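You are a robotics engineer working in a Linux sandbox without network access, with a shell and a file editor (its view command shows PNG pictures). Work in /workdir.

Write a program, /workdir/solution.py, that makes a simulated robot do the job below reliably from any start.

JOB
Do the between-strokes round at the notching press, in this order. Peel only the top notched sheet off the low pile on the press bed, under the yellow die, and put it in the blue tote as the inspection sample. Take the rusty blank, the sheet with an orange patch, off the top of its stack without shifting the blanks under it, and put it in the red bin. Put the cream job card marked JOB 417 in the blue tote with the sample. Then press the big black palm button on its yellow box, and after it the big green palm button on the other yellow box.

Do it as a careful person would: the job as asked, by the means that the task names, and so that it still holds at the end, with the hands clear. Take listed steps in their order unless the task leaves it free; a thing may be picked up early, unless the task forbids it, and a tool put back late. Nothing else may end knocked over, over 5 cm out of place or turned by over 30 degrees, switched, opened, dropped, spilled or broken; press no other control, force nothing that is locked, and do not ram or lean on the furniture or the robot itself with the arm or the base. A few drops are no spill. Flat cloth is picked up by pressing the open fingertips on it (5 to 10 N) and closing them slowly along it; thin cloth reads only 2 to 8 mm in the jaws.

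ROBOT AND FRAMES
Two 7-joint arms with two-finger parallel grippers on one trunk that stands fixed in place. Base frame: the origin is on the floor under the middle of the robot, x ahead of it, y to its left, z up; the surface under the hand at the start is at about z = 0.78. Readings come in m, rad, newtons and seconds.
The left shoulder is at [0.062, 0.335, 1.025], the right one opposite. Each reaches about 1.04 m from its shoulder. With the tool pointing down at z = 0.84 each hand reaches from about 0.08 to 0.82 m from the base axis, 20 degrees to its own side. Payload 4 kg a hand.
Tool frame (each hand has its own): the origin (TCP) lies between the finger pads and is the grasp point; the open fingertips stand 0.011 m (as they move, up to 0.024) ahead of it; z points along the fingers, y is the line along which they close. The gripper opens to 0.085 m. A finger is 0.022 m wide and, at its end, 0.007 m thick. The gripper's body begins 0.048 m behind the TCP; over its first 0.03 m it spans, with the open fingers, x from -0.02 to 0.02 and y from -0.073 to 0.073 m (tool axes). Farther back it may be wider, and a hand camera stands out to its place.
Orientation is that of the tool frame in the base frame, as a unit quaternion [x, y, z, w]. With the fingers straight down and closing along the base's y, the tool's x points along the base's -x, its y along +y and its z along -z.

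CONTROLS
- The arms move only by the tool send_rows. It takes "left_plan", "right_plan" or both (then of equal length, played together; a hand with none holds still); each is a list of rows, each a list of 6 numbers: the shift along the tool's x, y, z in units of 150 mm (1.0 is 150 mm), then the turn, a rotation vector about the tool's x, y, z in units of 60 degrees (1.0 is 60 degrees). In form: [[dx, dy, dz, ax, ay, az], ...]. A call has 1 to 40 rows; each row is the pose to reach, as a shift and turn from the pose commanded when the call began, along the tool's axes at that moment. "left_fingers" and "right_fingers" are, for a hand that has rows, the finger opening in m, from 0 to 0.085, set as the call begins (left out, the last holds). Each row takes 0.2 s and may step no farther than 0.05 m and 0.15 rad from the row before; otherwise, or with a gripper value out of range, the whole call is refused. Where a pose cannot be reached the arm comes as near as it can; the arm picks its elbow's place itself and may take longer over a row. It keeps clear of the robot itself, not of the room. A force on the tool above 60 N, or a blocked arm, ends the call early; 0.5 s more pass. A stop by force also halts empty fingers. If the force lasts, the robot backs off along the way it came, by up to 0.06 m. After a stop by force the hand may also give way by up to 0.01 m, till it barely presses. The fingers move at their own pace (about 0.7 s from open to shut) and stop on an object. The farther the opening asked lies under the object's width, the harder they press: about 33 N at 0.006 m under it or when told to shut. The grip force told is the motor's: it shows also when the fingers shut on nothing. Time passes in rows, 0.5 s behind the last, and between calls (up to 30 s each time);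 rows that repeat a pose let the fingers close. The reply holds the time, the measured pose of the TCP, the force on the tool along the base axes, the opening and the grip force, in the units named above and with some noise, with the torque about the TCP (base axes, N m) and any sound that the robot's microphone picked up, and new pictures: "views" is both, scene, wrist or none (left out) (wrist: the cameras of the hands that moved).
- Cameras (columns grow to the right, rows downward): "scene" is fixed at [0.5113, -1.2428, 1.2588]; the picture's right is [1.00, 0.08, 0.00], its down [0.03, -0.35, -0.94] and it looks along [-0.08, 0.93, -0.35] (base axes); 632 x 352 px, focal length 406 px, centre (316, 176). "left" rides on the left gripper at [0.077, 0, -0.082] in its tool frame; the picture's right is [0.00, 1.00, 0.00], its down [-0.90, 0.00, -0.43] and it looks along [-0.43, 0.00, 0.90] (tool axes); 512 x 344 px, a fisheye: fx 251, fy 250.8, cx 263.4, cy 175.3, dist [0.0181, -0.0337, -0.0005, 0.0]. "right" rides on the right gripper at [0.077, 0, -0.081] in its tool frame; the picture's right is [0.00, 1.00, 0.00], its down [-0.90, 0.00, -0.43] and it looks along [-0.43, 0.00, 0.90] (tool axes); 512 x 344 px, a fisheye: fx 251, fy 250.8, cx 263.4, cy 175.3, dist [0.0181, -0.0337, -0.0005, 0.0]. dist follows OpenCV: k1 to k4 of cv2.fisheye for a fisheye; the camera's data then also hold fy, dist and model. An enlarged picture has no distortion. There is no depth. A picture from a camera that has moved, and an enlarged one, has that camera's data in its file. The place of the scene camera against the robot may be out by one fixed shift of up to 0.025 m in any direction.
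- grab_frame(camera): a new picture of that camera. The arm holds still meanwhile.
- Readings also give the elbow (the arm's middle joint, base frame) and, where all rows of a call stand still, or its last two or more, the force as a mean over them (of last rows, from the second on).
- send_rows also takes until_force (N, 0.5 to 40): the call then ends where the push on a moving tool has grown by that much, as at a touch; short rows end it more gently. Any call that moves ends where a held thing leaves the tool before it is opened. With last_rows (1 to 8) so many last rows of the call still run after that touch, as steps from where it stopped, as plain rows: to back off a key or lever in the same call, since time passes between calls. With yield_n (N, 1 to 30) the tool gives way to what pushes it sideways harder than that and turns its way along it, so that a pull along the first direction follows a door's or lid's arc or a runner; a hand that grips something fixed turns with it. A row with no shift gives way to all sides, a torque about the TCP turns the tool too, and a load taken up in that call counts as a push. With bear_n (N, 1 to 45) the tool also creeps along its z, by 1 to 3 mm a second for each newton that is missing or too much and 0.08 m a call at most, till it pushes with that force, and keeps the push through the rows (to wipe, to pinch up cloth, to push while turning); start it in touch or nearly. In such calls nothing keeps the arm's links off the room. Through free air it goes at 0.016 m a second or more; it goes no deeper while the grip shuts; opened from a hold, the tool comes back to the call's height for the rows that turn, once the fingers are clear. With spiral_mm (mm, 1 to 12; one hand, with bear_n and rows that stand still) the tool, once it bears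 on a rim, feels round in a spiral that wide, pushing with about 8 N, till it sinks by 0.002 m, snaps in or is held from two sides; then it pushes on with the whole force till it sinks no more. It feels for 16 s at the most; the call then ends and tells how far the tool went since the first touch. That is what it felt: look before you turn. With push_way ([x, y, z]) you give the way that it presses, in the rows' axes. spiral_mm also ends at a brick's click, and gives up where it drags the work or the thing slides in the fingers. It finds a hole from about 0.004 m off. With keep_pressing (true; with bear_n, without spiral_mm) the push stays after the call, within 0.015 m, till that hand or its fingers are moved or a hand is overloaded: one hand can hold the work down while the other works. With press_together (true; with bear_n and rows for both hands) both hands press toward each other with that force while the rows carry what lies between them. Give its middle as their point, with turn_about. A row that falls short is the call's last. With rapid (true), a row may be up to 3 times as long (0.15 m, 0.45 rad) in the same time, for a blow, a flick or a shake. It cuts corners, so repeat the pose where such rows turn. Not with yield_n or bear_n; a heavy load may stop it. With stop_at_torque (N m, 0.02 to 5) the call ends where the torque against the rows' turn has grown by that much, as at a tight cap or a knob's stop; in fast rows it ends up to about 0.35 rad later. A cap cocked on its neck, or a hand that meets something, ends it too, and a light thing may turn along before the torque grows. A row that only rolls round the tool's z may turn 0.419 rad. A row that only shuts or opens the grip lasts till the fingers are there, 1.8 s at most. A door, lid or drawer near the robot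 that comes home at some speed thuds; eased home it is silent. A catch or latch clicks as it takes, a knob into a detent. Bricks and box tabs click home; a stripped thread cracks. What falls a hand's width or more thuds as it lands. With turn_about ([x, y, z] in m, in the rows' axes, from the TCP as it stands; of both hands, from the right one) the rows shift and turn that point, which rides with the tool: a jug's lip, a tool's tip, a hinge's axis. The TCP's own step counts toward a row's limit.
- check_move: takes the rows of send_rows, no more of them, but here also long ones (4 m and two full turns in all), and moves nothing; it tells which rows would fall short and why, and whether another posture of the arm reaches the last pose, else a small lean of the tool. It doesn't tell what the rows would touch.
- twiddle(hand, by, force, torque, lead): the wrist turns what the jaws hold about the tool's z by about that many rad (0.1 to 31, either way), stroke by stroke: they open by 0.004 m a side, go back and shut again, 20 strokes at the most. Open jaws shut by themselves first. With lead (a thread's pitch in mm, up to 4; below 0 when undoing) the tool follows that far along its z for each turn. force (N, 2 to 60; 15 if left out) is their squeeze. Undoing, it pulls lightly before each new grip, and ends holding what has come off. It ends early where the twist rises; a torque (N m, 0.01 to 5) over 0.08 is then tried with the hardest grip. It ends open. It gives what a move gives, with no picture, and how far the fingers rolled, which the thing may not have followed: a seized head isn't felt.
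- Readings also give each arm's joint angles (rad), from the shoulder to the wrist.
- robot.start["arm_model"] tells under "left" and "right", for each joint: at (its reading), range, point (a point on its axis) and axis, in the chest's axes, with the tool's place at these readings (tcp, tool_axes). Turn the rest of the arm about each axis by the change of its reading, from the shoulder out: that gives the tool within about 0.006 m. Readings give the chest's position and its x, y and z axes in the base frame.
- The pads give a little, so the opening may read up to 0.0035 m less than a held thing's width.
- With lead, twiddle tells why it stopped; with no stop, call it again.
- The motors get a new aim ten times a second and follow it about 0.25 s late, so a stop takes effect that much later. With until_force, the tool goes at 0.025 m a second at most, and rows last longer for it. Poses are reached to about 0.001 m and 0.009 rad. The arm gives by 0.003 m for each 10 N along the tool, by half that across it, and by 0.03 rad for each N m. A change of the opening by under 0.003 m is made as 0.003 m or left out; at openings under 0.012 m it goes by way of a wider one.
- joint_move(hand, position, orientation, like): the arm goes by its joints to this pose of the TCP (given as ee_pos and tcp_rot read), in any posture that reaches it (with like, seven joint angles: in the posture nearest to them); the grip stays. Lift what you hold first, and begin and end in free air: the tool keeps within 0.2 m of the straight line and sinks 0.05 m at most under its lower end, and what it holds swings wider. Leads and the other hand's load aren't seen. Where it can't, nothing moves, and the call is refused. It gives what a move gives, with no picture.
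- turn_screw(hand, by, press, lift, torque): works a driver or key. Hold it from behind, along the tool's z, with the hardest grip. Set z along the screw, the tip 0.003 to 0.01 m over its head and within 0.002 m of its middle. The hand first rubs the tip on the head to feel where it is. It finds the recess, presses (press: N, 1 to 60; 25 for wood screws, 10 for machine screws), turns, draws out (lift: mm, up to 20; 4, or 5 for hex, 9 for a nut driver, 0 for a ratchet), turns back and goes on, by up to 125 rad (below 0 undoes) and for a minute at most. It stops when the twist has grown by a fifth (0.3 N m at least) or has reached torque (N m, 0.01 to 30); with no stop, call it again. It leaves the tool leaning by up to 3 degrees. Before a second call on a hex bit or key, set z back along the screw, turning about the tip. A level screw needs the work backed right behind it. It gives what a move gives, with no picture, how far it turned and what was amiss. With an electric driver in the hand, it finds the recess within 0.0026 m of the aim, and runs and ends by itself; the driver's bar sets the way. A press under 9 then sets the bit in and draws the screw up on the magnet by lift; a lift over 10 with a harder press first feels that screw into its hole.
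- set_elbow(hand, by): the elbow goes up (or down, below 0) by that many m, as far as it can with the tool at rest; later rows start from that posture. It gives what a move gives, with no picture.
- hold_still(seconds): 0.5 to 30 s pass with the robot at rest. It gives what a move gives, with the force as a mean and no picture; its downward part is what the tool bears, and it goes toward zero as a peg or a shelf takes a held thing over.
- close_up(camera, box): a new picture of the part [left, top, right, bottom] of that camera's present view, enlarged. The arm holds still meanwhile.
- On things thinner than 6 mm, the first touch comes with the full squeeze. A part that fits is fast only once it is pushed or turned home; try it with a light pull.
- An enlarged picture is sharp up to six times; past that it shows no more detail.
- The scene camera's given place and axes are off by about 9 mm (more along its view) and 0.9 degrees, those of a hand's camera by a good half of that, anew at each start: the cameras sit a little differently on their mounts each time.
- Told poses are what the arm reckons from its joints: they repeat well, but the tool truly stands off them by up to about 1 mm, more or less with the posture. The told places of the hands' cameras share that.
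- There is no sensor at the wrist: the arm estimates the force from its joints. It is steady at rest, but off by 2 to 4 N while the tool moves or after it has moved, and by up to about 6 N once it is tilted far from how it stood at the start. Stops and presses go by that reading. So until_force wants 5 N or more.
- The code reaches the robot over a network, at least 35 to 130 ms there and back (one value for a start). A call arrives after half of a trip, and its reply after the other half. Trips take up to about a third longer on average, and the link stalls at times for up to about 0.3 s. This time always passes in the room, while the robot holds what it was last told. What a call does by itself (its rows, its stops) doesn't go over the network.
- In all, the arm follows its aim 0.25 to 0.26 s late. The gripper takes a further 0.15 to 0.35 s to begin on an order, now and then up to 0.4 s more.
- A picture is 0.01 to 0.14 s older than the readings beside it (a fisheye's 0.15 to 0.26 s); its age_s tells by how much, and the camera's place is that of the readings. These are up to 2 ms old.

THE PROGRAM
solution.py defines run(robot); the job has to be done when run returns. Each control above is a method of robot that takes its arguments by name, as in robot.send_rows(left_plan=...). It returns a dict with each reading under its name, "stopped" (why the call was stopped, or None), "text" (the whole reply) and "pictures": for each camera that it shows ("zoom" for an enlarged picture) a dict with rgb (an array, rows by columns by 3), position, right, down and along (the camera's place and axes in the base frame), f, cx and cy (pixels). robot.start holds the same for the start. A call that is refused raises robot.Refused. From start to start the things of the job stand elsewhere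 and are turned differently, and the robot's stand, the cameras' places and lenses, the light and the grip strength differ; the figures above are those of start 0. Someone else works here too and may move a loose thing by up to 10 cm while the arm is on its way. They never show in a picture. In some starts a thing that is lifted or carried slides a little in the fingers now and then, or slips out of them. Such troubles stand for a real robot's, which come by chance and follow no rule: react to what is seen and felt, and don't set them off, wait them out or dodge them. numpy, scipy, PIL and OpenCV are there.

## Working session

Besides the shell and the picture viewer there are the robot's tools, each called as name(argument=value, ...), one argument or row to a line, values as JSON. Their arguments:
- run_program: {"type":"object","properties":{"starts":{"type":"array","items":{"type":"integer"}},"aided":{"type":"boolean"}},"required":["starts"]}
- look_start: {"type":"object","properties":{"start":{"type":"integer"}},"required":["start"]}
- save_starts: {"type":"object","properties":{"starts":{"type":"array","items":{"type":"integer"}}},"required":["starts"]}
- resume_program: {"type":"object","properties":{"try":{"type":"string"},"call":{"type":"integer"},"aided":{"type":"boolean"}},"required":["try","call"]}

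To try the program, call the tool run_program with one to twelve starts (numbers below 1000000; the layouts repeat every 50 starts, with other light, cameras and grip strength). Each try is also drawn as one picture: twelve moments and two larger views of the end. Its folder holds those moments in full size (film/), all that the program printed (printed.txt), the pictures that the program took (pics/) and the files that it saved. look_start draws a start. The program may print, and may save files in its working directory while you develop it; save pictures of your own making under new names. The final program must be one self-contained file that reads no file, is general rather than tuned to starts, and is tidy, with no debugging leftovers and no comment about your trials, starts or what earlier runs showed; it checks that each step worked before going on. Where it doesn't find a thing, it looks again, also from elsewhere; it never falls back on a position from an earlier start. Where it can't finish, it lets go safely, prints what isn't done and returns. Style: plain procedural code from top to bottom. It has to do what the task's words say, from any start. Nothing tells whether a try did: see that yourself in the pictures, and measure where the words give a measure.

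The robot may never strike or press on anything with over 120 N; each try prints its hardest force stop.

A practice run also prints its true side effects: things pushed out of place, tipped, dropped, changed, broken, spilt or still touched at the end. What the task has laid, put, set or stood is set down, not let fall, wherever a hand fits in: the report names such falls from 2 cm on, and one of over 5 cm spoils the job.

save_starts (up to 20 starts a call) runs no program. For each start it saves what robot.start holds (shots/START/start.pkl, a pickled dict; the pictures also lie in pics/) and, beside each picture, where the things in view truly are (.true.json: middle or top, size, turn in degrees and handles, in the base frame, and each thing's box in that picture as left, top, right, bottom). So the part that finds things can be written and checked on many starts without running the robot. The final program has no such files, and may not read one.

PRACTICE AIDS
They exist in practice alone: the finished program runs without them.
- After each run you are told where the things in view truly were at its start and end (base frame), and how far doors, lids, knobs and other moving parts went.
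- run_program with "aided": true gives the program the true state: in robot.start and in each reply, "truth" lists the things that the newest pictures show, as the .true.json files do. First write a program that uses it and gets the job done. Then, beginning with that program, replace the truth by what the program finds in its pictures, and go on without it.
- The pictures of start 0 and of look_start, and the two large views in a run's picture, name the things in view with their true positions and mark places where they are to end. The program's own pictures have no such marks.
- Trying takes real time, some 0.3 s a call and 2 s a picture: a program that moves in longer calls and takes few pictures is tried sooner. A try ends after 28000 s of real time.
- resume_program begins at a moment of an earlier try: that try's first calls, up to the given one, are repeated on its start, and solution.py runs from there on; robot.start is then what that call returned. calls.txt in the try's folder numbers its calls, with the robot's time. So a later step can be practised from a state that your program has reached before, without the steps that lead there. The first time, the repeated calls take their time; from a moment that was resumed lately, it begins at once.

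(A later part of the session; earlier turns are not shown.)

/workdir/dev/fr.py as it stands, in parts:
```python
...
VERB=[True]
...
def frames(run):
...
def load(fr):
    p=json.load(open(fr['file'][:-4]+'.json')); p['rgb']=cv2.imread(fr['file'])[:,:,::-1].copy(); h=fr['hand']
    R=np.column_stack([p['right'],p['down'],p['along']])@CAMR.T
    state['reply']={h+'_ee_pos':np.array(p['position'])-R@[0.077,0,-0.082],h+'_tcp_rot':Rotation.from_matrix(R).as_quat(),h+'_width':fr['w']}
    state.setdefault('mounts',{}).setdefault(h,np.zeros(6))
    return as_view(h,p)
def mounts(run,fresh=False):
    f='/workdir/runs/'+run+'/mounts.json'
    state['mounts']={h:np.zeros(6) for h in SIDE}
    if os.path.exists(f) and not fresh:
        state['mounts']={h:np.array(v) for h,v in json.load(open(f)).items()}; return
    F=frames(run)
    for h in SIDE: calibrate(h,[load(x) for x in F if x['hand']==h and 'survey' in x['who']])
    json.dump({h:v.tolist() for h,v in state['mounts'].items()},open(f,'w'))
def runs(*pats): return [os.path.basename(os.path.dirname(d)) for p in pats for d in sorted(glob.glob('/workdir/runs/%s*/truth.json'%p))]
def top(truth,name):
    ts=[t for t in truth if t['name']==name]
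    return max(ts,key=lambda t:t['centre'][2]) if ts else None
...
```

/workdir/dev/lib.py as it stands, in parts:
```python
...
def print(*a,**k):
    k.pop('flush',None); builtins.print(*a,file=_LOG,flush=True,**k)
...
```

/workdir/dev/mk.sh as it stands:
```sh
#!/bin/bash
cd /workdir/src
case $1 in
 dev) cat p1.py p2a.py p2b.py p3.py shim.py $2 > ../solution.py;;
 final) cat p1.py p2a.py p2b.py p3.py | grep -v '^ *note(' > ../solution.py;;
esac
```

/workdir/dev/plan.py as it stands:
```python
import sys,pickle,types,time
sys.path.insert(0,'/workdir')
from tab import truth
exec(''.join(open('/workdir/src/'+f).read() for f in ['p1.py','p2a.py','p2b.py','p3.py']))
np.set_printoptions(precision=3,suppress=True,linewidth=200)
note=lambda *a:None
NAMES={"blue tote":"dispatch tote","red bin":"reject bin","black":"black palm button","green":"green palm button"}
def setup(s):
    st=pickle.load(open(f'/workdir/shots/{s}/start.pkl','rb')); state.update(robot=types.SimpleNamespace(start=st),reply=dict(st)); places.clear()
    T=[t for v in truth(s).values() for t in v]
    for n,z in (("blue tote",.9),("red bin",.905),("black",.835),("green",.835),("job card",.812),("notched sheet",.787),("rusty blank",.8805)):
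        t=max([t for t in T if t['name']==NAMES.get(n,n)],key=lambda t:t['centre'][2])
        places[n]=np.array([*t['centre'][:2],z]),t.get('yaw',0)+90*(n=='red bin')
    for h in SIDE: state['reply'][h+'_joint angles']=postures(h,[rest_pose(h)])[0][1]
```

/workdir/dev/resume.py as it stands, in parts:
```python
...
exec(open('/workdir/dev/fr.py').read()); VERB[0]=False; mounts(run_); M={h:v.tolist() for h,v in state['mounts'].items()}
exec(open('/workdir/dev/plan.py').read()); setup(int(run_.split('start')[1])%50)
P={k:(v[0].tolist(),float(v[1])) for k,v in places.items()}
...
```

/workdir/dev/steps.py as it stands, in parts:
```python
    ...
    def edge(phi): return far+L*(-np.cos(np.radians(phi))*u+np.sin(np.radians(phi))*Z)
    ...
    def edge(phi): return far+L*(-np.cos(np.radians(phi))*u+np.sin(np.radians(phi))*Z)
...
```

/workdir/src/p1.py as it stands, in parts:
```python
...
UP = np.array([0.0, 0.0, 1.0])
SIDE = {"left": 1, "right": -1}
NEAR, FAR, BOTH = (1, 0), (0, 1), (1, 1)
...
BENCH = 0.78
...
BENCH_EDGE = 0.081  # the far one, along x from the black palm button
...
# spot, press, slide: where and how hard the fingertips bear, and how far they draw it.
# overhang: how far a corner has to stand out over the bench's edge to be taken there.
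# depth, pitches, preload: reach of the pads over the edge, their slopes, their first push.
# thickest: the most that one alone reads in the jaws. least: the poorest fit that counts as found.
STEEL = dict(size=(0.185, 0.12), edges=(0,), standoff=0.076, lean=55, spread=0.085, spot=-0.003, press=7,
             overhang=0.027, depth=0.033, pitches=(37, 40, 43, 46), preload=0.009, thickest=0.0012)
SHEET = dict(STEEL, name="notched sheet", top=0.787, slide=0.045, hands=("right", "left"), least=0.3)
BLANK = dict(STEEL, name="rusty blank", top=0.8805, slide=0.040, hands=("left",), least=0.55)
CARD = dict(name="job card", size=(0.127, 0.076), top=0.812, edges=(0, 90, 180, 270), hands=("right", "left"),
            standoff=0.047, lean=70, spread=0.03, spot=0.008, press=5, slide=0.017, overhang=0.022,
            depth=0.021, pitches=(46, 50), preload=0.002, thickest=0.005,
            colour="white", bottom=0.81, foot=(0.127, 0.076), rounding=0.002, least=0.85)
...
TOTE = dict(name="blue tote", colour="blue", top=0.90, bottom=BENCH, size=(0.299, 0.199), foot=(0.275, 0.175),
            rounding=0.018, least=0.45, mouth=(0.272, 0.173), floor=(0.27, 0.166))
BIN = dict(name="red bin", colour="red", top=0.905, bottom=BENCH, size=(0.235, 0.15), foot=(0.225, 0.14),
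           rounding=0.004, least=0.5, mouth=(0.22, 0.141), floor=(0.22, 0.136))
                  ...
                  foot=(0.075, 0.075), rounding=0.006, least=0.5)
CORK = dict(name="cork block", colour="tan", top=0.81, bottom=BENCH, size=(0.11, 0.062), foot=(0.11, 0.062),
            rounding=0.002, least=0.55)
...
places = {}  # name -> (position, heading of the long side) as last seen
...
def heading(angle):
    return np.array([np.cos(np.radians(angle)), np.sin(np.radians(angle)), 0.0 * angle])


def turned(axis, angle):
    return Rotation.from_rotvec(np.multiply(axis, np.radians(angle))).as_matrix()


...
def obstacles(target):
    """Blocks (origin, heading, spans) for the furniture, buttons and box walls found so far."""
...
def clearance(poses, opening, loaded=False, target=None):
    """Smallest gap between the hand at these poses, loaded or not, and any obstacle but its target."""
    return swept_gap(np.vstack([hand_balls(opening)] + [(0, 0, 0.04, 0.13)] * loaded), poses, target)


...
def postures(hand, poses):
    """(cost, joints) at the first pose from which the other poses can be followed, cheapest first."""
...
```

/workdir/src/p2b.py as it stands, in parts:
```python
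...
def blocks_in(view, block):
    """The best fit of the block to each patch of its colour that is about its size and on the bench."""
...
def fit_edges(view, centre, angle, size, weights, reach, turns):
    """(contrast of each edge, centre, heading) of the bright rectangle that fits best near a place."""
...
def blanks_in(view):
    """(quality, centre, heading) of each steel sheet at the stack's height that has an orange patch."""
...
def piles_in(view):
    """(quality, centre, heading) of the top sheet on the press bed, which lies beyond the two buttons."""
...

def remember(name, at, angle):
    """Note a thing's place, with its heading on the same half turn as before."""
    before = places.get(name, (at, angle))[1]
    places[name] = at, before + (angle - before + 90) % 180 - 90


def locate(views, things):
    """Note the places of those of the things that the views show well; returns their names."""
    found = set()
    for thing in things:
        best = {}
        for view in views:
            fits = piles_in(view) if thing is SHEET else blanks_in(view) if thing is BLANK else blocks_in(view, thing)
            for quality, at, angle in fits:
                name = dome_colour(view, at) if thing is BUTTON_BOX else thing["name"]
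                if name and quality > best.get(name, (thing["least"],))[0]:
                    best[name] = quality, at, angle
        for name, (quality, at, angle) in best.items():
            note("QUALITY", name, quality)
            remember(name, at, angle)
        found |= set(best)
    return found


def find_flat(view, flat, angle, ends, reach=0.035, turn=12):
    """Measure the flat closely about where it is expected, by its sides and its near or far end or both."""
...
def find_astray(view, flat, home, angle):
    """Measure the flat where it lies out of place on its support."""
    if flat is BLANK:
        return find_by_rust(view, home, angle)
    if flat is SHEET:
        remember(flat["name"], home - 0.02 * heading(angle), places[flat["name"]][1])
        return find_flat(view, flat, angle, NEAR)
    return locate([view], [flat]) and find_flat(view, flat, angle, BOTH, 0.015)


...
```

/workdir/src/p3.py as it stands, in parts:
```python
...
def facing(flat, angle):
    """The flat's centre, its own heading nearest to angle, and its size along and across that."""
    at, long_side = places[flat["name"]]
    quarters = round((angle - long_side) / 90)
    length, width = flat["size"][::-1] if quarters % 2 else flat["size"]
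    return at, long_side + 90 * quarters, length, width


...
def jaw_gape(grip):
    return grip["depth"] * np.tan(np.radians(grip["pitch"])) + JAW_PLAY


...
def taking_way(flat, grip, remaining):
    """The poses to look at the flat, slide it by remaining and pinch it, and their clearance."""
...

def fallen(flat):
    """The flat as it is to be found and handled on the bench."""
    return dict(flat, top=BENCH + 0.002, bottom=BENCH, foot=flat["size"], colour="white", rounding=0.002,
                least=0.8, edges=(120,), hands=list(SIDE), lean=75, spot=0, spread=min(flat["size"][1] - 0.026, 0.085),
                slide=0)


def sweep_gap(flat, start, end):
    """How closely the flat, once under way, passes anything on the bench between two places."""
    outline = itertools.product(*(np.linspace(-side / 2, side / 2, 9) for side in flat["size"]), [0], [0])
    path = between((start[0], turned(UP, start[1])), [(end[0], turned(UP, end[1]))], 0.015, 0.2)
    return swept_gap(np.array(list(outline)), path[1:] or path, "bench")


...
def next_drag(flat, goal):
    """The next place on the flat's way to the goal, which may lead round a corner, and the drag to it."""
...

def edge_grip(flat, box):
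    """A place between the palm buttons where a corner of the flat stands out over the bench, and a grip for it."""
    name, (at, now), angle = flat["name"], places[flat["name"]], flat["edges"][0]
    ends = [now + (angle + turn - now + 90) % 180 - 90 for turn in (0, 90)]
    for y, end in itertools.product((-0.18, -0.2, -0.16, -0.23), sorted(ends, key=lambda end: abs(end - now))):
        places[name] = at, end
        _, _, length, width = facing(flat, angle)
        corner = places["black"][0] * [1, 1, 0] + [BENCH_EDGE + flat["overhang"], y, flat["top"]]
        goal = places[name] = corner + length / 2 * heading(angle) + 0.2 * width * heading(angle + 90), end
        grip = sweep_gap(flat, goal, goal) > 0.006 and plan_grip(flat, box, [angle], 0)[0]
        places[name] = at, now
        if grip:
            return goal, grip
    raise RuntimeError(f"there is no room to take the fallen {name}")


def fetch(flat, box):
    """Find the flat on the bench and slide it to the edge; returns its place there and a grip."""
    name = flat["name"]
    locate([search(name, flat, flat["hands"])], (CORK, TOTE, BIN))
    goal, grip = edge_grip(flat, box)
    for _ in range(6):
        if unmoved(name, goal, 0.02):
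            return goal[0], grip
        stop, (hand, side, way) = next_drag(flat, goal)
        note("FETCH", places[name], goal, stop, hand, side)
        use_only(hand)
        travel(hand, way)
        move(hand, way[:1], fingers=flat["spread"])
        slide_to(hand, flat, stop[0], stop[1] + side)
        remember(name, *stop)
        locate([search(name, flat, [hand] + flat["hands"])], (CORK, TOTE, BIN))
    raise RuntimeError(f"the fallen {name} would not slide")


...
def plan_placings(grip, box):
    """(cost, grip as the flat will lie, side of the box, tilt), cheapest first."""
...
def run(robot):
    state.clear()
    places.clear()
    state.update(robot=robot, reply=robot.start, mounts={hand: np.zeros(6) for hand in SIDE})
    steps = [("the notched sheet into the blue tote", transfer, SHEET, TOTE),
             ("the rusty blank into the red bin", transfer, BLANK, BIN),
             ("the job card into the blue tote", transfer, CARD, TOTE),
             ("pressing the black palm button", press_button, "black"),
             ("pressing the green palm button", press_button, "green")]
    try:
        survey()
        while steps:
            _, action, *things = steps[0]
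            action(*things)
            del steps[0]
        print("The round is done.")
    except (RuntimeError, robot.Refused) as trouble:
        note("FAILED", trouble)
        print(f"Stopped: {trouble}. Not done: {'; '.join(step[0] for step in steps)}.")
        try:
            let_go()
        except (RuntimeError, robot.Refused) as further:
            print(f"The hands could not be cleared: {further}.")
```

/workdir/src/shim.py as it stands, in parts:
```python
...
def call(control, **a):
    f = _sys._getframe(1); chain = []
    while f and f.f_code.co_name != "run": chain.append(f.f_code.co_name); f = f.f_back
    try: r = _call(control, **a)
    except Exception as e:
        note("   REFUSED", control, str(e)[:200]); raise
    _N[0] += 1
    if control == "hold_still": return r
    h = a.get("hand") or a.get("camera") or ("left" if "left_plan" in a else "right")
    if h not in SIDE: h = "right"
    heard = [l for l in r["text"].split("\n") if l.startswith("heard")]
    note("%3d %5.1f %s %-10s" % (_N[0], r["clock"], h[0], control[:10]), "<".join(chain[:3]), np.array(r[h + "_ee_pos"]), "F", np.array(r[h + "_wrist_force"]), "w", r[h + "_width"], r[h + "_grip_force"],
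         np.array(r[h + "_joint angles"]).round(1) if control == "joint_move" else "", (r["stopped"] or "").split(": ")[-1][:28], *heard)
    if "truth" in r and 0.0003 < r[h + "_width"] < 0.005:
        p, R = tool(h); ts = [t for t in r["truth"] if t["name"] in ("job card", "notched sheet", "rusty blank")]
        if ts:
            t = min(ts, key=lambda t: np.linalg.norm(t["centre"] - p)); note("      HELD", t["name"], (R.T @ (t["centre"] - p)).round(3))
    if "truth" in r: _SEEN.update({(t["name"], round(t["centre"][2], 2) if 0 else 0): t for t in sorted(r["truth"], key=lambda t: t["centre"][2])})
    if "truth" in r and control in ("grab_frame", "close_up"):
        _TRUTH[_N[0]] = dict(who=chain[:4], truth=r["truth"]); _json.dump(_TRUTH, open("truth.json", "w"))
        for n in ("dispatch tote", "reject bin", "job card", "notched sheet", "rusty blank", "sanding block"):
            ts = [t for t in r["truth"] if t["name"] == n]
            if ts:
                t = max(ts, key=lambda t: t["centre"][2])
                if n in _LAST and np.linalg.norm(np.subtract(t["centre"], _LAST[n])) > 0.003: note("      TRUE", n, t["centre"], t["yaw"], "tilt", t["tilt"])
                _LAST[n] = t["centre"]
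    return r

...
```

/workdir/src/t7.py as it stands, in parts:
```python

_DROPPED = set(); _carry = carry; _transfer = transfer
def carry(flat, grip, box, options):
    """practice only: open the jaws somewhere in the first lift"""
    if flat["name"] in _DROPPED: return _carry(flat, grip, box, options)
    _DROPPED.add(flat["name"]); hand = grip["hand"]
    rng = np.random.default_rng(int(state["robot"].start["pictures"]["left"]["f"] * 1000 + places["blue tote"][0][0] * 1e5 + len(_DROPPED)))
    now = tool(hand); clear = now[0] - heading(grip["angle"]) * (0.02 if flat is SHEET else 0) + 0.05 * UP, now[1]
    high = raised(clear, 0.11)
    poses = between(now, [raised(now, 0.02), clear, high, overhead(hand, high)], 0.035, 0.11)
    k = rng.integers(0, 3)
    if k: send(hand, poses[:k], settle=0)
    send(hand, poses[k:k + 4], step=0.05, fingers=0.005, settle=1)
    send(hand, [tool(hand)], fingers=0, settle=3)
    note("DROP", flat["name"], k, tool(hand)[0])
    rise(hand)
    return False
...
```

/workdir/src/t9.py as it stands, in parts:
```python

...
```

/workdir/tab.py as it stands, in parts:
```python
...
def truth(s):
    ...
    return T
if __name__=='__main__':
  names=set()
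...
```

```bash
cd /workdir; cp -r src backup/src_056; python - <<'E'
import re
p=open('src/p1.py').read()
p=p.replace("# overhang: how far a corner has to stand out over the bench's edge to be taken there.\n","")
p=p.replace("overhang=0.027, depth=0.033","depth=0.033").replace(" slide=0.017, overhang=0.022,"," slide=0.017,")
open('src/p1.py','w').write(p)
p=open('src/p2b.py').read()
p=p.replace('''def remember(name''','''def strays_in(view, flat):
    """(quality, centre, heading) of the flat if it lies on the stretch of bench below the camera."""
    middle = np.array([places["black"][0][0] - 0.12, view["at"][1], flat["top"]])
    contrasts, at, angle = fit_edges(view, middle, 0, flat["size"], (1, 1, 1, 1), 0.21, range(-90, 90, 3))
    note("STRAY", contrasts)
    return [(np.sort(contrasts)[:3].mean() / 4, at, angle)]


def fits_in(view, thing):
    if thing is SHEET:
        return piles_in(view)
    if thing is BLANK:
        return blanks_in(view)
    return strays_in(view, thing) if "fallen" in thing else blocks_in(view, thing)


def remember(name''')
p=p.replace('''            fits = piles_in(view) if thing is SHEET else blanks_in(view) if thing is BLANK else blocks_in(view, thing)
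            for quality, at, angle in fits:
''','''            for quality, at, angle in fits_in(view, thing):
''')
p=p.replace('''        remember(flat["name"], home - 0.02 * heading(angle), places[flat["name"]][1])
        return find_flat(view, flat, angle, NEAR)
''','''        # An edge no farther out than those of the pile belongs to another sheet.
        remember(flat["name"], home - 0.03 * heading(angle), places[flat["name"]][1])
        return find_flat(view, flat, angle, NEAR) and np.linalg.norm(places[flat["name"]][0] - home) > 0.02
''')
open('src/p2b.py','w').write(p)
p=open('src/p3.py').read()
a=p.index("def fallen(flat)"); b=p.index("def sweep_gap")
p=p[:a]+'''def fallen(flat):
    """The flat as it is to be found and handled on the bench."""
    return dict(flat, fallen=True, top=BENCH + 0.002, least=0.6, hands=list(SIDE), lean=75, spot=0, slide=0,
                spread=min(flat["size"][1] - 0.026, 0.085))


'''+p[b:]
a=p.index("def edge_grip"); b=p.index("def fetch")
p=p[:a]+'''def edge_grip(flat, box):
    """A place between the palm buttons where a corner of the flat stands out over the bench, and a grip for it.

    The hand comes from beyond the bench's far edge, and its upper fingertip bears just inside that edge.
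    """
    name, (at, now), angle = flat["name"], places[flat["name"]], 120
    ends = sorted((now + (angle + turn - now + 90) % 180 - 90 for turn in (0, 90)), key=lambda end: abs(end - now))
    for y, end, pitch in itertools.product((-0.17, -0.19, -0.15), ends, flat["pitches"][:-3:-1]):
        places[name] = at, end
        _, _, length, width = facing(flat, angle)
        grip = dict(hand="right", angle=angle, length=length, width=width, depth=flat["depth"], pitch=pitch,
                    roll=-1, skew=-20, offset=-0.2 * width)
        fingertip = places["black"][0] * [1, 1, 0] + [BENCH_EDGE - 0.007, y, flat["top"]]
        inward = [length / 2 - flat["depth"] / np.cos(np.radians(pitch)), 0.2 * width - 0.005, 0]
        goal = places[name] = fingertip + turned(UP, angle) @ inward, end
        way, gap = taking_way(flat, grip, 0)
        places[name] = at, now
        if gap > 0.002 and sweep_gap(flat, goal, goal) > 0.004 and postures("right", way) and plan_placings(grip, box):
            return goal, grip
    raise RuntimeError(f"there is no room to take the fallen {name}")


'''+p[b:]
open('src/p3.py','w').write(p)
p=open('src/t7.py').read().replace("fingers=0.005","fingers=0.012"); open('src/t7.py','w').write(p)
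E
cat > /tmp/g.py <<'E'
exec(open('/workdir/dev/plan.py').read())
for s in range(int(sys.argv[1]),50,2):
    setup(s); home=places['job card']; places['cork block']=np.array([*home[0][:2],0.81]),home[1]; out=[]
    for F,box in ((CARD,TOTE),(BLANK,BIN),(SHEET,TOTE)):
        f=fallen(F); t0=time.time()
        try:
            g,grip=edge_grip(f,box); places[F['name']]=g
            out.append('y %.2f L%.3f p%d gap %.1f'%(g[0][1]-places['black'][0][1],grip['length'],grip['pitch'],1000*taking_way(f,grip,0)[1]))
        except RuntimeError: out.append('NONE')
    print('%2d B%.3f'%(s,places['black'][0][0]),' | '.join(out),flush=True)
E
(python /tmp/g.py 0 > /tmp/g0.txt 2>&1 &  python /tmp/g.py 1 > /tmp/g1.txt 2>&1; wait); sort -n /tmp/g0.txt /tmp/g1.txt
```

```text
 0 B0.585 y -0.15 L0.127 p50 gap 5.0 | NONE | NONE
 1 B0.535 y -0.15 L0.127 p50 gap 5.0 | NONE | NONE
 2 B0.535 y -0.15 L0.127 p50 gap 5.0 | NONE | NONE
 3 B0.535 y -0.15 L0.127 p50 gap 5.0 | NONE | NONE
 4 B0.535 y -0.15 L0.127 p50 gap 5.0 | NONE | NONE
 5 B0.535 y -0.15 L0.127 p50 gap 5.0 | NONE | NONE
 6 B0.585 y -0.15 L0.127 p50 gap 5.0 | NONE | NONE
 7 B0.535 y -0.15 L0.127 p50 gap 5.0 | NONE | NONE
 8 B0.535 y -0.15 L0.127 p50 gap 5.0 | NONE | NONE
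 9 B0.535 y -0.15 L0.127 p50 gap 5.0 | NONE | NONE
10 B0.535 y -0.15 L0.127 p50 gap 5.0 | NONE | NONE
11 B0.535 y -0.15 L0.127 p50 gap 5.0 | NONE | NONE
12 B0.535 y -0.15 L0.127 p50 gap 5.0 | NONE | NONE
13 B0.585 y -0.15 L0.127 p50 gap 5.0 | NONE | NONE
14 B0.535 y -0.15 L0.127 p50 gap 5.0 | NONE | NONE
15 B0.535 y -0.15 L0.127 p50 gap 5.0 | NONE | NONE
16 B0.535 y -0.15 L0.127 p50 gap 5.0 | NONE | NONE
17 B0.535 y -0.15 L0.127 p50 gap 5.0 | NONE | NONE
18 B0.535 y -0.15 L0.127 p50 gap 5.0 | NONE | NONE
19 B0.535 y -0.15 L0.127 p50 gap 5.0 | NONE | NONE
20 B0.635 NONE | NONE | NONE
21 B0.585 y -0.15 L0.127 p50 gap 5.0 | NONE | NONE
22 B0.535 y -0.15 L0.127 p50 gap 5.0 | NONE | NONE
23 B0.535 y -0.15 L0.127 p50 gap 5.0 | NONE | NONE
24 B0.535 y -0.15 L0.127 p50 gap 5.0 | NONE | NONE
25 B0.535 y -0.15 L0.127 p50 gap 5.0 | NONE | NONE
26 B0.535 y -0.15 L0.127 p50 gap 5.0 | NONE | NONE
27 B0.535 y -0.15 L0.127 p50 gap 5.0 | NONE | NONE
28 B0.585 y -0.15 L0.127 p50 gap 5.0 | NONE | NONE
29 B0.535 y -0.15 L0.127 p50 gap 5.0 | NONE | NONE
30 B0.535 y -0.15 L0.127 p50 gap 5.0 | NONE | NONE
31 B0.535 y -0.15 L0.127 p50 gap 5.0 | NONE | NONE
32 B0.535 y -0.15 L0.127 p50 gap 5.0 | NONE | NONE
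33 B0.535 y -0.15 L0.127 p50 gap 5.0 | NONE | NONE
34 B0.535 y -0.15 L0.127 p50 gap 5.0 | NONE | NONE
35 B0.585 y -0.15 L0.127 p50 gap 5.0 | NONE | NONE
36 B0.535 y -0.15 L0.127 p50 gap 5.0 | NONE | NONE
37 B0.535 y -0.15 L0.127 p50 gap 5.0 | NONE | NONE
38 B0.535 y -0.15 L0.127 p50 gap 5.0 | NONE | NONE
39 B0.585 y -0.15 L0.127 p50 gap 5.0 | NONE | NONE
40 B0.535 y -0.15 L0.127 p50 gap 5.0 | NONE | NONE
41 B0.535 NONE | NONE | NONE
42 B0.535 NONE | NONE | NONE
43 B0.535 y -0.15 L0.127 p50 gap 5.0 | NONE | NONE
44 B0.535 y -0.15 L0.127 p50 gap 5.0 | NONE | NONE
45 B0.535 y -0.15 L0.127 p50 gap 5.0 | NONE | NONE
46 B0.535 y -0.15 L0.127 p50 gap 5.0 | NONE | NONE
47 B0.535 y -0.15 L0.127 p50 gap 5.0 | NONE | NONE
48 B0.535 y -0.15 L0.127 p50 gap 5.0 | NONE | NONE
49 B0.535 y -0.15 L0.127 p50 gap 4.1 | NONE | NONE
```

```bash
cd /workdir; cat > /tmp/g2.py <<'E'
exec(open('/workdir/dev/plan.py').read())
for s in (1,2,3,41,42,20):
    setup(s); home=places['job card']; places['cork block']=np.array([*home[0][:2],0.81]),home[1]; out=[]
    B=places['black'][0]*[1,1,0]
    print(s,B,'tote',places['blue tote'][0]-B,'bin',places['red bin'][0]-B,'cork',home[0]-B)
    for F,box in ((CARD,TOTE),(BLANK,BIN),(SHEET,TOTE)):
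        flat=fallen(F); name=F['name']; angle=120
        if F is CARD and s<40 and s!=20: continue
        for y,end,pitch in itertools.product((-0.17,),(120,30),flat['pitches'][:-3:-1]):
            places[name]=B,end
            _, _, length, width = facing(flat, angle)
            grip = dict(hand="right", angle=angle, length=length, width=width, depth=flat["depth"], pitch=pitch, roll=-1, skew=-20, offset=-0.2 * width)
            fingertip = places["black"][0] * [1, 1, 0] + [BENCH_EDGE - 0.007, y, flat["top"]]
            inward = [length / 2 - flat["depth"] / np.cos(np.radians(pitch)), 0.2 * width - 0.005, 0]
            goal = places[name] = fingertip + turned(UP, angle) @ inward, end
            way, gap = taking_way(flat, grip, 0)
            print('   ',name,length,pitch,'gap %.1f sweep %.1f'%(1000*gap,1000*sweep_gap(flat,goal,goal)),'pinch',round(1000*clearance(way[3:],jaw_gape(grip)),1),bool(postures('right',way)),bool(plan_placings(grip,box)))
E
python /tmp/g2.py
```

```text
1 [0.535 0.03  0.   ] tote [-0.205 -0.62   0.9  ] bin [-0.219  0.324  0.905] cork [-0.197 -0.12   0.812]
    rusty blank 0.185 46 gap -9.4 sweep -2.0 pinch 5.1 True False
    rusty blank 0.185 43 gap -13.4 sweep -2.0 pinch 5.0 True False
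    rusty blank 0.12 46 gap -1.9 sweep 51.6 pinch 5.1 True False
    rusty blank 0.12 43 gap -5.9 sweep 51.8 pinch 5.0 True False
    notched sheet 0.185 46 gap -9.4 sweep -2.0 pinch 5.1 True True
    notched sheet 0.185 43 gap -13.4 sweep -2.0 pinch 5.0 True True
    notched sheet 0.12 46 gap -1.9 sweep 51.6 pinch 5.1 True True
    notched sheet 0.12 43 gap -5.9 sweep 51.8 pinch 5.0 True True
2 [ 0.535 -0.02   0.   ] tote [-0.161 -0.309  0.9  ] bin [-0.202  0.268  0.905] cork [-0.235 -0.051  0.812]
    rusty blank 0.185 46 gap -9.4 sweep -2.0 pinch 5.1 True False
    rusty blank 0.185 43 gap -13.4 sweep -2.0 pinch 5.0 True False
    rusty blank 0.12 46 gap -1.9 sweep -2.0 pinch 5.1 True True
    rusty blank 0.12 43 gap -5.9 sweep -2.0 pinch 5.0 True True
    notched sheet 0.185 46 gap -9.4 sweep -2.0 pinch 5.1 True True
    notched sheet 0.185 43 gap -13.4 sweep -2.0 pinch 5.0 True True
    notched sheet 0.12 46 gap -1.9 sweep -2.0 pinch 5.1 True True
    notched sheet 0.12 43 gap -5.9 sweep -2.0 pinch 5.0 True True
3 [ 0.535 -0.02   0.   ] tote [-0.144 -0.365  0.9  ] bin [-0.161  0.385  0.905] cork [-0.235 -0.009  0.812]
    rusty blank 0.185 46 gap -9.4 sweep -2.0 pinch 5.1 True False
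    rusty blank 0.185 43 gap -13.4 sweep -2.0 pinch 5.0 True False
    rusty blank 0.12 46 gap -1.9 sweep 4.4 pinch 5.1 True False
    rusty blank 0.12 43 gap -5.9 sweep 3.2 pinch 5.0 True False
    notched sheet 0.185 46 gap -9.4 sweep -2.0 pinch 5.1 True True
    notched sheet 0.185 43 gap -13.4 sweep -2.0 pinch 5.0 True True
    notched sheet 0.12 46 gap -1.9 sweep 4.4 pinch 5.1 True True
    notched sheet 0.12 43 gap -5.9 sweep 3.2 pinch 5.0 True True
41 [0.535 0.08  0.   ] tote [-0.074 -0.218  0.9  ] bin [-0.182  0.392  0.905] cork [-0.235 -0.026  0.812]
    job card 0.127 50 gap -36.8 sweep -2.0 pinch -25.4 True True
    job card 0.127 46 gap -35.6 sweep -2.0 pinch -23.5 True True
    job card 0.076 50 gap -40.7 sweep -2.0 pinch -25.4 True True
    job card 0.076 46 gap -39.5 sweep -2.0 pinch -23.5 True True
    rusty blank 0.185 46 gap -30.0 sweep -2.0 pinch -28.4 True False
    rusty blank 0.185 43 gap -29.9 sweep -2.0 pinch -29.9 True False
    rusty blank 0.12 46 gap -30.5 sweep -2.0 pinch -28.4 True False
    rusty blank 0.12 43 gap -31.7 sweep -2.0 pinch -29.9 True False
    notched sheet 0.185 46 gap -30.0 sweep -2.0 pinch -28.4 True True
    notched sheet 0.185 43 gap -29.9 sweep -2.0 pinch -29.9 True True
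    notched sheet 0.12 46 gap -30.5 sweep -2.0 pinch -28.4 True True
    notched sheet 0.12 43 gap -31.7 sweep -2.0 pinch -29.9 True True
42 [0.535 0.03  0.   ] tote [-0.197 -0.66   0.9  ] bin [-0.075 -0.132  0.905] cork [-0.235 -0.3    0.812]
    job card 0.127 50 gap -21.1 sweep -2.0 pinch 5.0 True True
    job card 0.127 46 gap -22.5 sweep -2.0 pinch 3.9 True True
    job card 0.076 50 gap -14.3 sweep -2.0 pinch 5.0 True True
    job card 0.076 46 gap -15.8 sweep -2.0 pinch 3.9 True True
    rusty blank 0.185 46 gap -38.0 sweep -2.0 pinch 5.1 True False
    rusty blank 0.185 43 gap -39.4 sweep -2.0 pinch 5.0 True False
    rusty blank 0.12 46 gap -29.4 sweep -1.8 pinch 5.1 True True
    rusty blank 0.12 43 gap -30.8 sweep -1.1 pinch 5.0 True True
    notched sheet 0.185 46 gap -38.0 sweep -2.0 pinch 5.1 True True
    notched sheet 0.185 43 gap -39.4 sweep -2.0 pinch 5.0 True True
    notched sheet 0.12 46 gap -29.4 sweep -1.8 pinch 5.1 True True
    notched sheet 0.12 43 gap -30.8 sweep -1.1 pinch 5.0 True True
20 [0.635 0.13  0.   ] tote [-0.203 -0.461  0.9  ] bin [-0.26   0.239  0.905] cork [-0.235  0.006  0.812]
    job card 0.127 50 gap 5.0 sweep 32.3 pinch 5.0 False True
    job card 0.127 46 gap 3.1 sweep 29.9 pinch 3.9 False True
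    job card 0.076 50 gap 5.0 sweep 83.3 pinch 5.0 False True
    job card 0.076 46 gap 3.9 sweep 80.8 pinch 3.9 False True
    rusty blank 0.185 46 gap -9.4 sweep -2.0 pinch 5.1 False False
    rusty blank 0.185 43 gap -13.4 sweep -2.0 pinch 5.0 False False
    rusty blank 0.12 46 gap -1.9 sweep 51.6 pinch 5.1 False False
    rusty blank 0.12 43 gap -5.9 sweep 51.8 pinch 5.0 False False
    notched sheet 0.185 46 gap -9.4 sweep -2.0 pinch 5.1 False True
    notched sheet 0.185 43 gap -13.4 sweep -2.0 pinch 5.0 False True
    notched sheet 0.12 46 gap -1.9 sweep 51.6 pinch 5.1 False True
    notched sheet 0.12 43 gap -5.9 sweep 51.8 pinch 5.0 False True
```

```bash
cd /workdir; python - <<'E'
p=open('src/p3.py').read()
p=p.replace('''    return dict(flat, fallen=True, top=BENCH + 0.002, least=0.6, hands=list(SIDE), lean=75, spot=0, slide=0,
                spread=min(flat["size"][1] - 0.026, 0.085))''','''    return dict(flat, fallen=True, top=BENCH + 0.002, least=0.6, hands=list(SIDE), standoff=0.047, lean=75,
                spread=min(flat["size"][1] - 0.026, 0.085), spot=0, slide=0)''')
open('src/p3.py','w').write(p)
E
cat > /tmp/s.py <<'E'
exec(open('/workdir/dev/fr.py').read())
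exec(open('/workdir/src/p3.py').read())
VERB[0]=False
for r in runs('055','056'):
    try: mounts(r)
    except Exception as e: print(r,e); continue
    F=frames(r); B=None
    for fr in F:
        t=top(fr['truth'],'black palm button')
        if t: B=np.array(t['centre'])
    places['black']=B,0
    for fr in F:
        if 'search' not in fr['who'] and 'find_again' not in fr['who']: continue
        if 'survey' in fr['who']: continue
        v=load(fr); t=top(fr['truth'],'job card'); t0=time.time()
        f=fallen(CARD)
        middle = np.array([places["black"][0][0] - 0.12, v["at"][1], f["top"]])
        c, at, angle = fit_edges(v, middle, 0, f["size"], (1, 1, 1, 1), 0.21, range(-90, 90, 3))
        print(r,os.path.basename(fr['file']),fr['who'][1],c.round(1),'q %.2f'%(np.sort(c)[:3].mean()/4), 'err' if t else '', (1000*(at-t['centre'])).round(0) if t else '', (round((angle-t['yaw']+90)%180-90),t['tilt']) if t else '', '%.1fs'%(time.time()-t0),flush=True)
E
timeout 560 python /tmp/s.py
```

```text
056_start244 096_right.png find_again [7.4 7.3 7.1 7.2] q 1.80 err [-0. -0.  1.] (0, 180) 4.5s
056_start244 102_left.png look_from [5.  5.2 4.7 5.4] q 1.24 err [ 1. -0.  1.] (0, 180) 4.4s
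056_start245 112_right.png find_again [0.5 6.2 5.5 5.8] q 0.98 err [-1. -1.  1.] (0, 180) 4.5s
056_start245 118_right.png look_from [5.4 4.5 5.5 4.6] q 1.21 err [-1. -2.  1.] (0, 180) 4.7s
056_start245 123_left.png look_from [ 0.5  5.7  5.1 -0.1] q 0.46 err [278. 297.   1.] (66, 180) 4.4s
056_start245 126_left.png look_from [ 1.5  5.7 -0.5  4.7] q 0.48 err [279. 586.   1.] (66, 180) 4.4s
056_start245 130_left.png look_from [0.  4.6 3.2 4.7] q 0.66 err [264. 343.   1.] (-24, 180) 4.3s
056_start245 133_left.png look_from [ 5.9 -0.1  0.1  6.2] q 0.50 err [317. 584.   1.] (-24, 180) 4.4s
056_start245 137_left.png look_from [ 5.8 -0.1  0.2  6.2] q 0.49 err [315. 585.   1.] (-24, 180) 4.7s
056_start245 140_left.png look_from [ 3.3  5.  -0.6  5.2] q 0.64 err [292. 603.   1.] (66, 180) 4.7s
056_start245 145_right.png look_from [0.2 5.3 5.5 1.7] q 0.59 err [-1. -3.  1.] (0, 180) 4.4s
056_start245 148_right.png look_from [ 5.8  1.  -0.1  4.5] q 0.45 err [ 299. -445.    1.] (-27, 180) 4.3s
056_start245 151_right.png look_from [ 4.6  0.6  3.9 -0. ] q 0.37 err [ 56. 118.   1.] (66, 180) 4.5s
056_start245 155_right.png look_from [ 6.1  0.5 -0.1  4.5] q 0.41 err [ 311. -364.    1.] (63, 180) 4.6s
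056_start245 158_right.png look_from [1.2 4.9 0.4 4.4] q 0.49 err [ 287. -388.    1.] (-27, 180) 4.5s
056_start245 162_right.png look_from [1.3 4.3 0.1 5. ] q 0.48 err [ 275. -403.    1.] (-27, 180) 4.5s
056_start246 096_right.png find_again [6.7 1.6 4.5 6.5] q 1.06    4.2s
056_start246 101_right.png look_from [5.1 5.5 5.3 5. ] q 1.29    4.0s
056_start247 095_right.png find_again [5.6 6.1 1.5 1.5] q 0.72 err [-0. -3.  1.] (-1, 180) 4.1s
056_start247 101_left.png look_from [5.4 5.3 5.2 5.1] q 1.29 err [-2.  0.  1.] (-1, 180) 4.2s
056_start247 105_left.png look_from [1.3 5.1 4.7 0.8] q 0.56 err [118. 371.   1.] (-10, 180) 4.7s
056_start247 121_right.png look_from [4.8 3.3 4.7 4.8] q 1.07 err [-1. -1.  1.] (1, 180) 4.0s
056_start247 124_right.png look_from [4.5 4.6 4.4 4.4] q 1.11 err [-2. -1.  1.] (1, 180) 4.5s
056_start247 128_right.png look_from [4.1 0.6 4.  0.5] q 0.42 err [ -37. -580.    1.] (61, 180) 4.3s
056_start247 132_right.png find_again [6.1 5.7 5.7 5.9] q 1.44 err [-0. -1.  1.] (1, 180) 3.9s
056_start247 156_right.png find_again [0.4 5.2 0.3 0.4] q 0.09 err [ 418. -347.  781.] (-69, 180) 3.6s
```

```bash
cd /workdir; sed -i 's/least=0.6, hands=list(SIDE)/least=0.85, hands=list(SIDE)/' src/p3.py; cat > /tmp/d.py <<'E'
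exec(open('/workdir/dev/plan.py').read())
import json
def fromrun(r,s):
    setup(s%50)
    T=json.load(open(f'/workdir/runs/{r}_start{s}/truth.json'))
    for k in sorted(T,key=int):
        for t in T[k]['truth']:
            for n,m,z in (("blue tote","dispatch tote",.9),("red bin","reject bin",.905),("job card","job card",.782),("cork block","sanding block",.81)):
                if t['name']==m: places[n]=np.array([*t['centre'][:2],z]),t.get('yaw',0)+90*(n=='red bin')
def draw(extra=[]):
    im=np.full((500,1000,3),255,np.uint8); B=places['black'][0]
    px=lambda p:(int(500-(p[1]-B[1]+0.2)*800),int(120-(p[0]-B[0])*800))
    for o,a,sp in obstacles(None):
        c=[o+turned(UP,a)@[x,y,0] for x,y in ((sp[0][0],sp[1][0]),(sp[0][1],sp[1][0]),(sp[0][1],sp[1][1]),(sp[0][0],sp[1][1]))]
        cv2.polylines(im,[np.array([px(p) for p in c])],True,(0,0,0))
    for (at,a),col in [(places['job card'],(0,0,255))]+[(e,(0,160,0)) for e in extra]:
        c=[at+turned(UP,a)@[x*.0635,y*.038,0] for x,y in ((1,1),(1,-1),(-1,-1),(-1,1))]
        cv2.polylines(im,[np.array([px(p) for p in c])],True,col,2)
    return im
if __name__=='__main__':
  ims=[]
  for s in (244,246):
    fromrun('056',s); f=fallen(CARD); g,grip=edge_grip(f,TOTE); ex=[g]
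    print(places)
    try: stop,d=next_drag(f,g); ex.append(stop); print(d[:2])
    except RuntimeError as e: print(e)
    ims.append(draw(ex))
  cv2.imwrite('/tmp/d.png',np.vstack(ims))
E
python /tmp/d.py
```

```text
{'blue tote': (array([ 0.308, -0.244,  0.9  ]), 94.0), 'red bin': (array([0.341, 0.235, 0.905]), 251.0), 'black': (array([ 0.535, -0.02 ,  0.835]), 0), 'green': (array([ 0.535, -0.4  ,  0.835]), 0), 'job card': (array([0.376, 0.026, 0.782]), -90.0), 'notched sheet': (array([ 0.819, -0.203,  0.787]), -77.0), 'rusty blank': (array([0.702, 0.234, 0.88 ]), -90.0), 'cork block': (array([0.293, 0.023, 0.81 ]), -92.0)}
the fallen job card cannot be slid to the bench's edge
{'blue tote': (array([ 0.398, -0.545,  0.9  ]), -82.0), 'red bin': (array([0.318, 0.004, 0.905]), 84.0), 'black': (array([0.535, 0.03 , 0.835]), 0), 'green': (array([ 0.535, -0.35 ,  0.835]), 0), 'job card': (array([ 0.319, -0.281,  0.782]), -90.0), 'notched sheet': (array([ 0.819, -0.153,  0.787]), -77.0), 'rusty blank': (array([0.702, 0.284, 0.88 ]), -90.0), 'cork block': (array([ 0.3  , -0.281,  0.81 ]), -90.0)}
the fallen job card cannot be slid to the bench's edge
```

View /tmp/d.png

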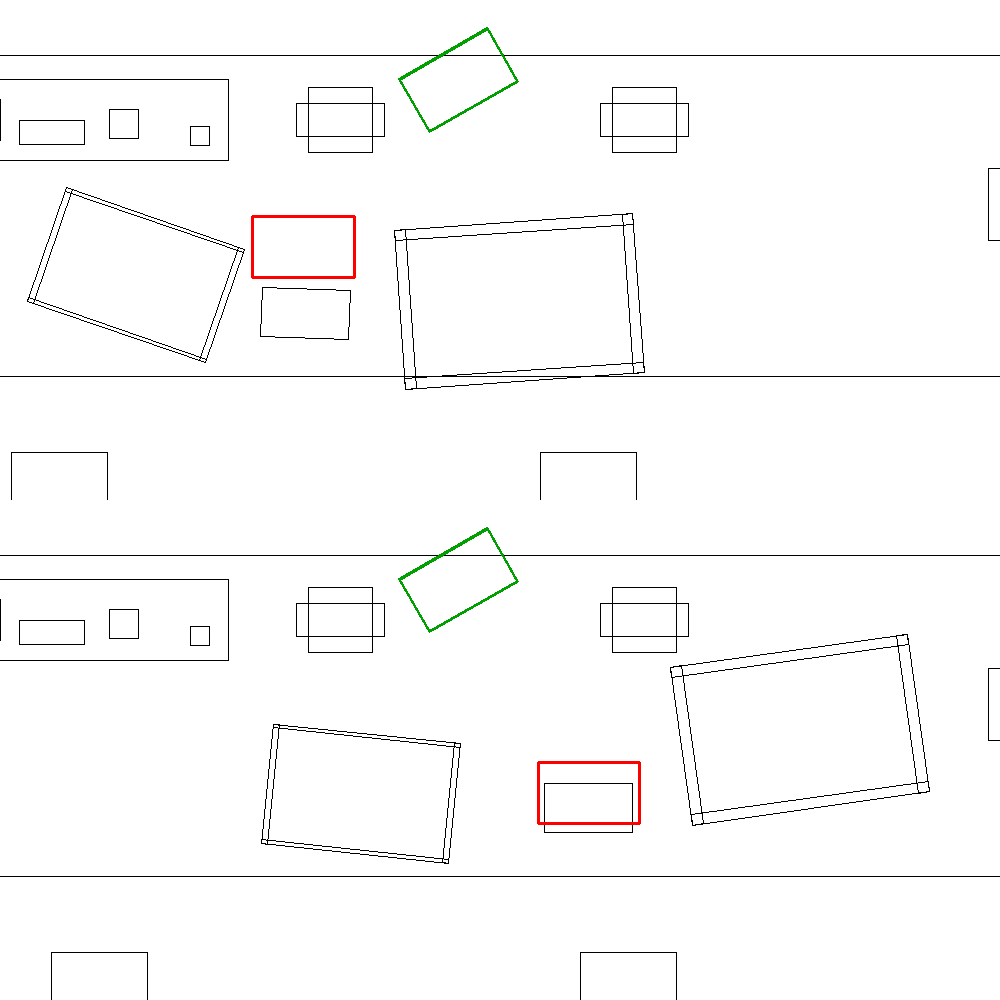

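```bash
cd /workdir; (cat src/t7.py; echo '_WHICH=["rusty blank","job card"]') > src/t9.py; dev/mk.sh dev t9.py; python -c "import ast;ast.parse(open('solution.py').read())"
```

```text
(no output)
```

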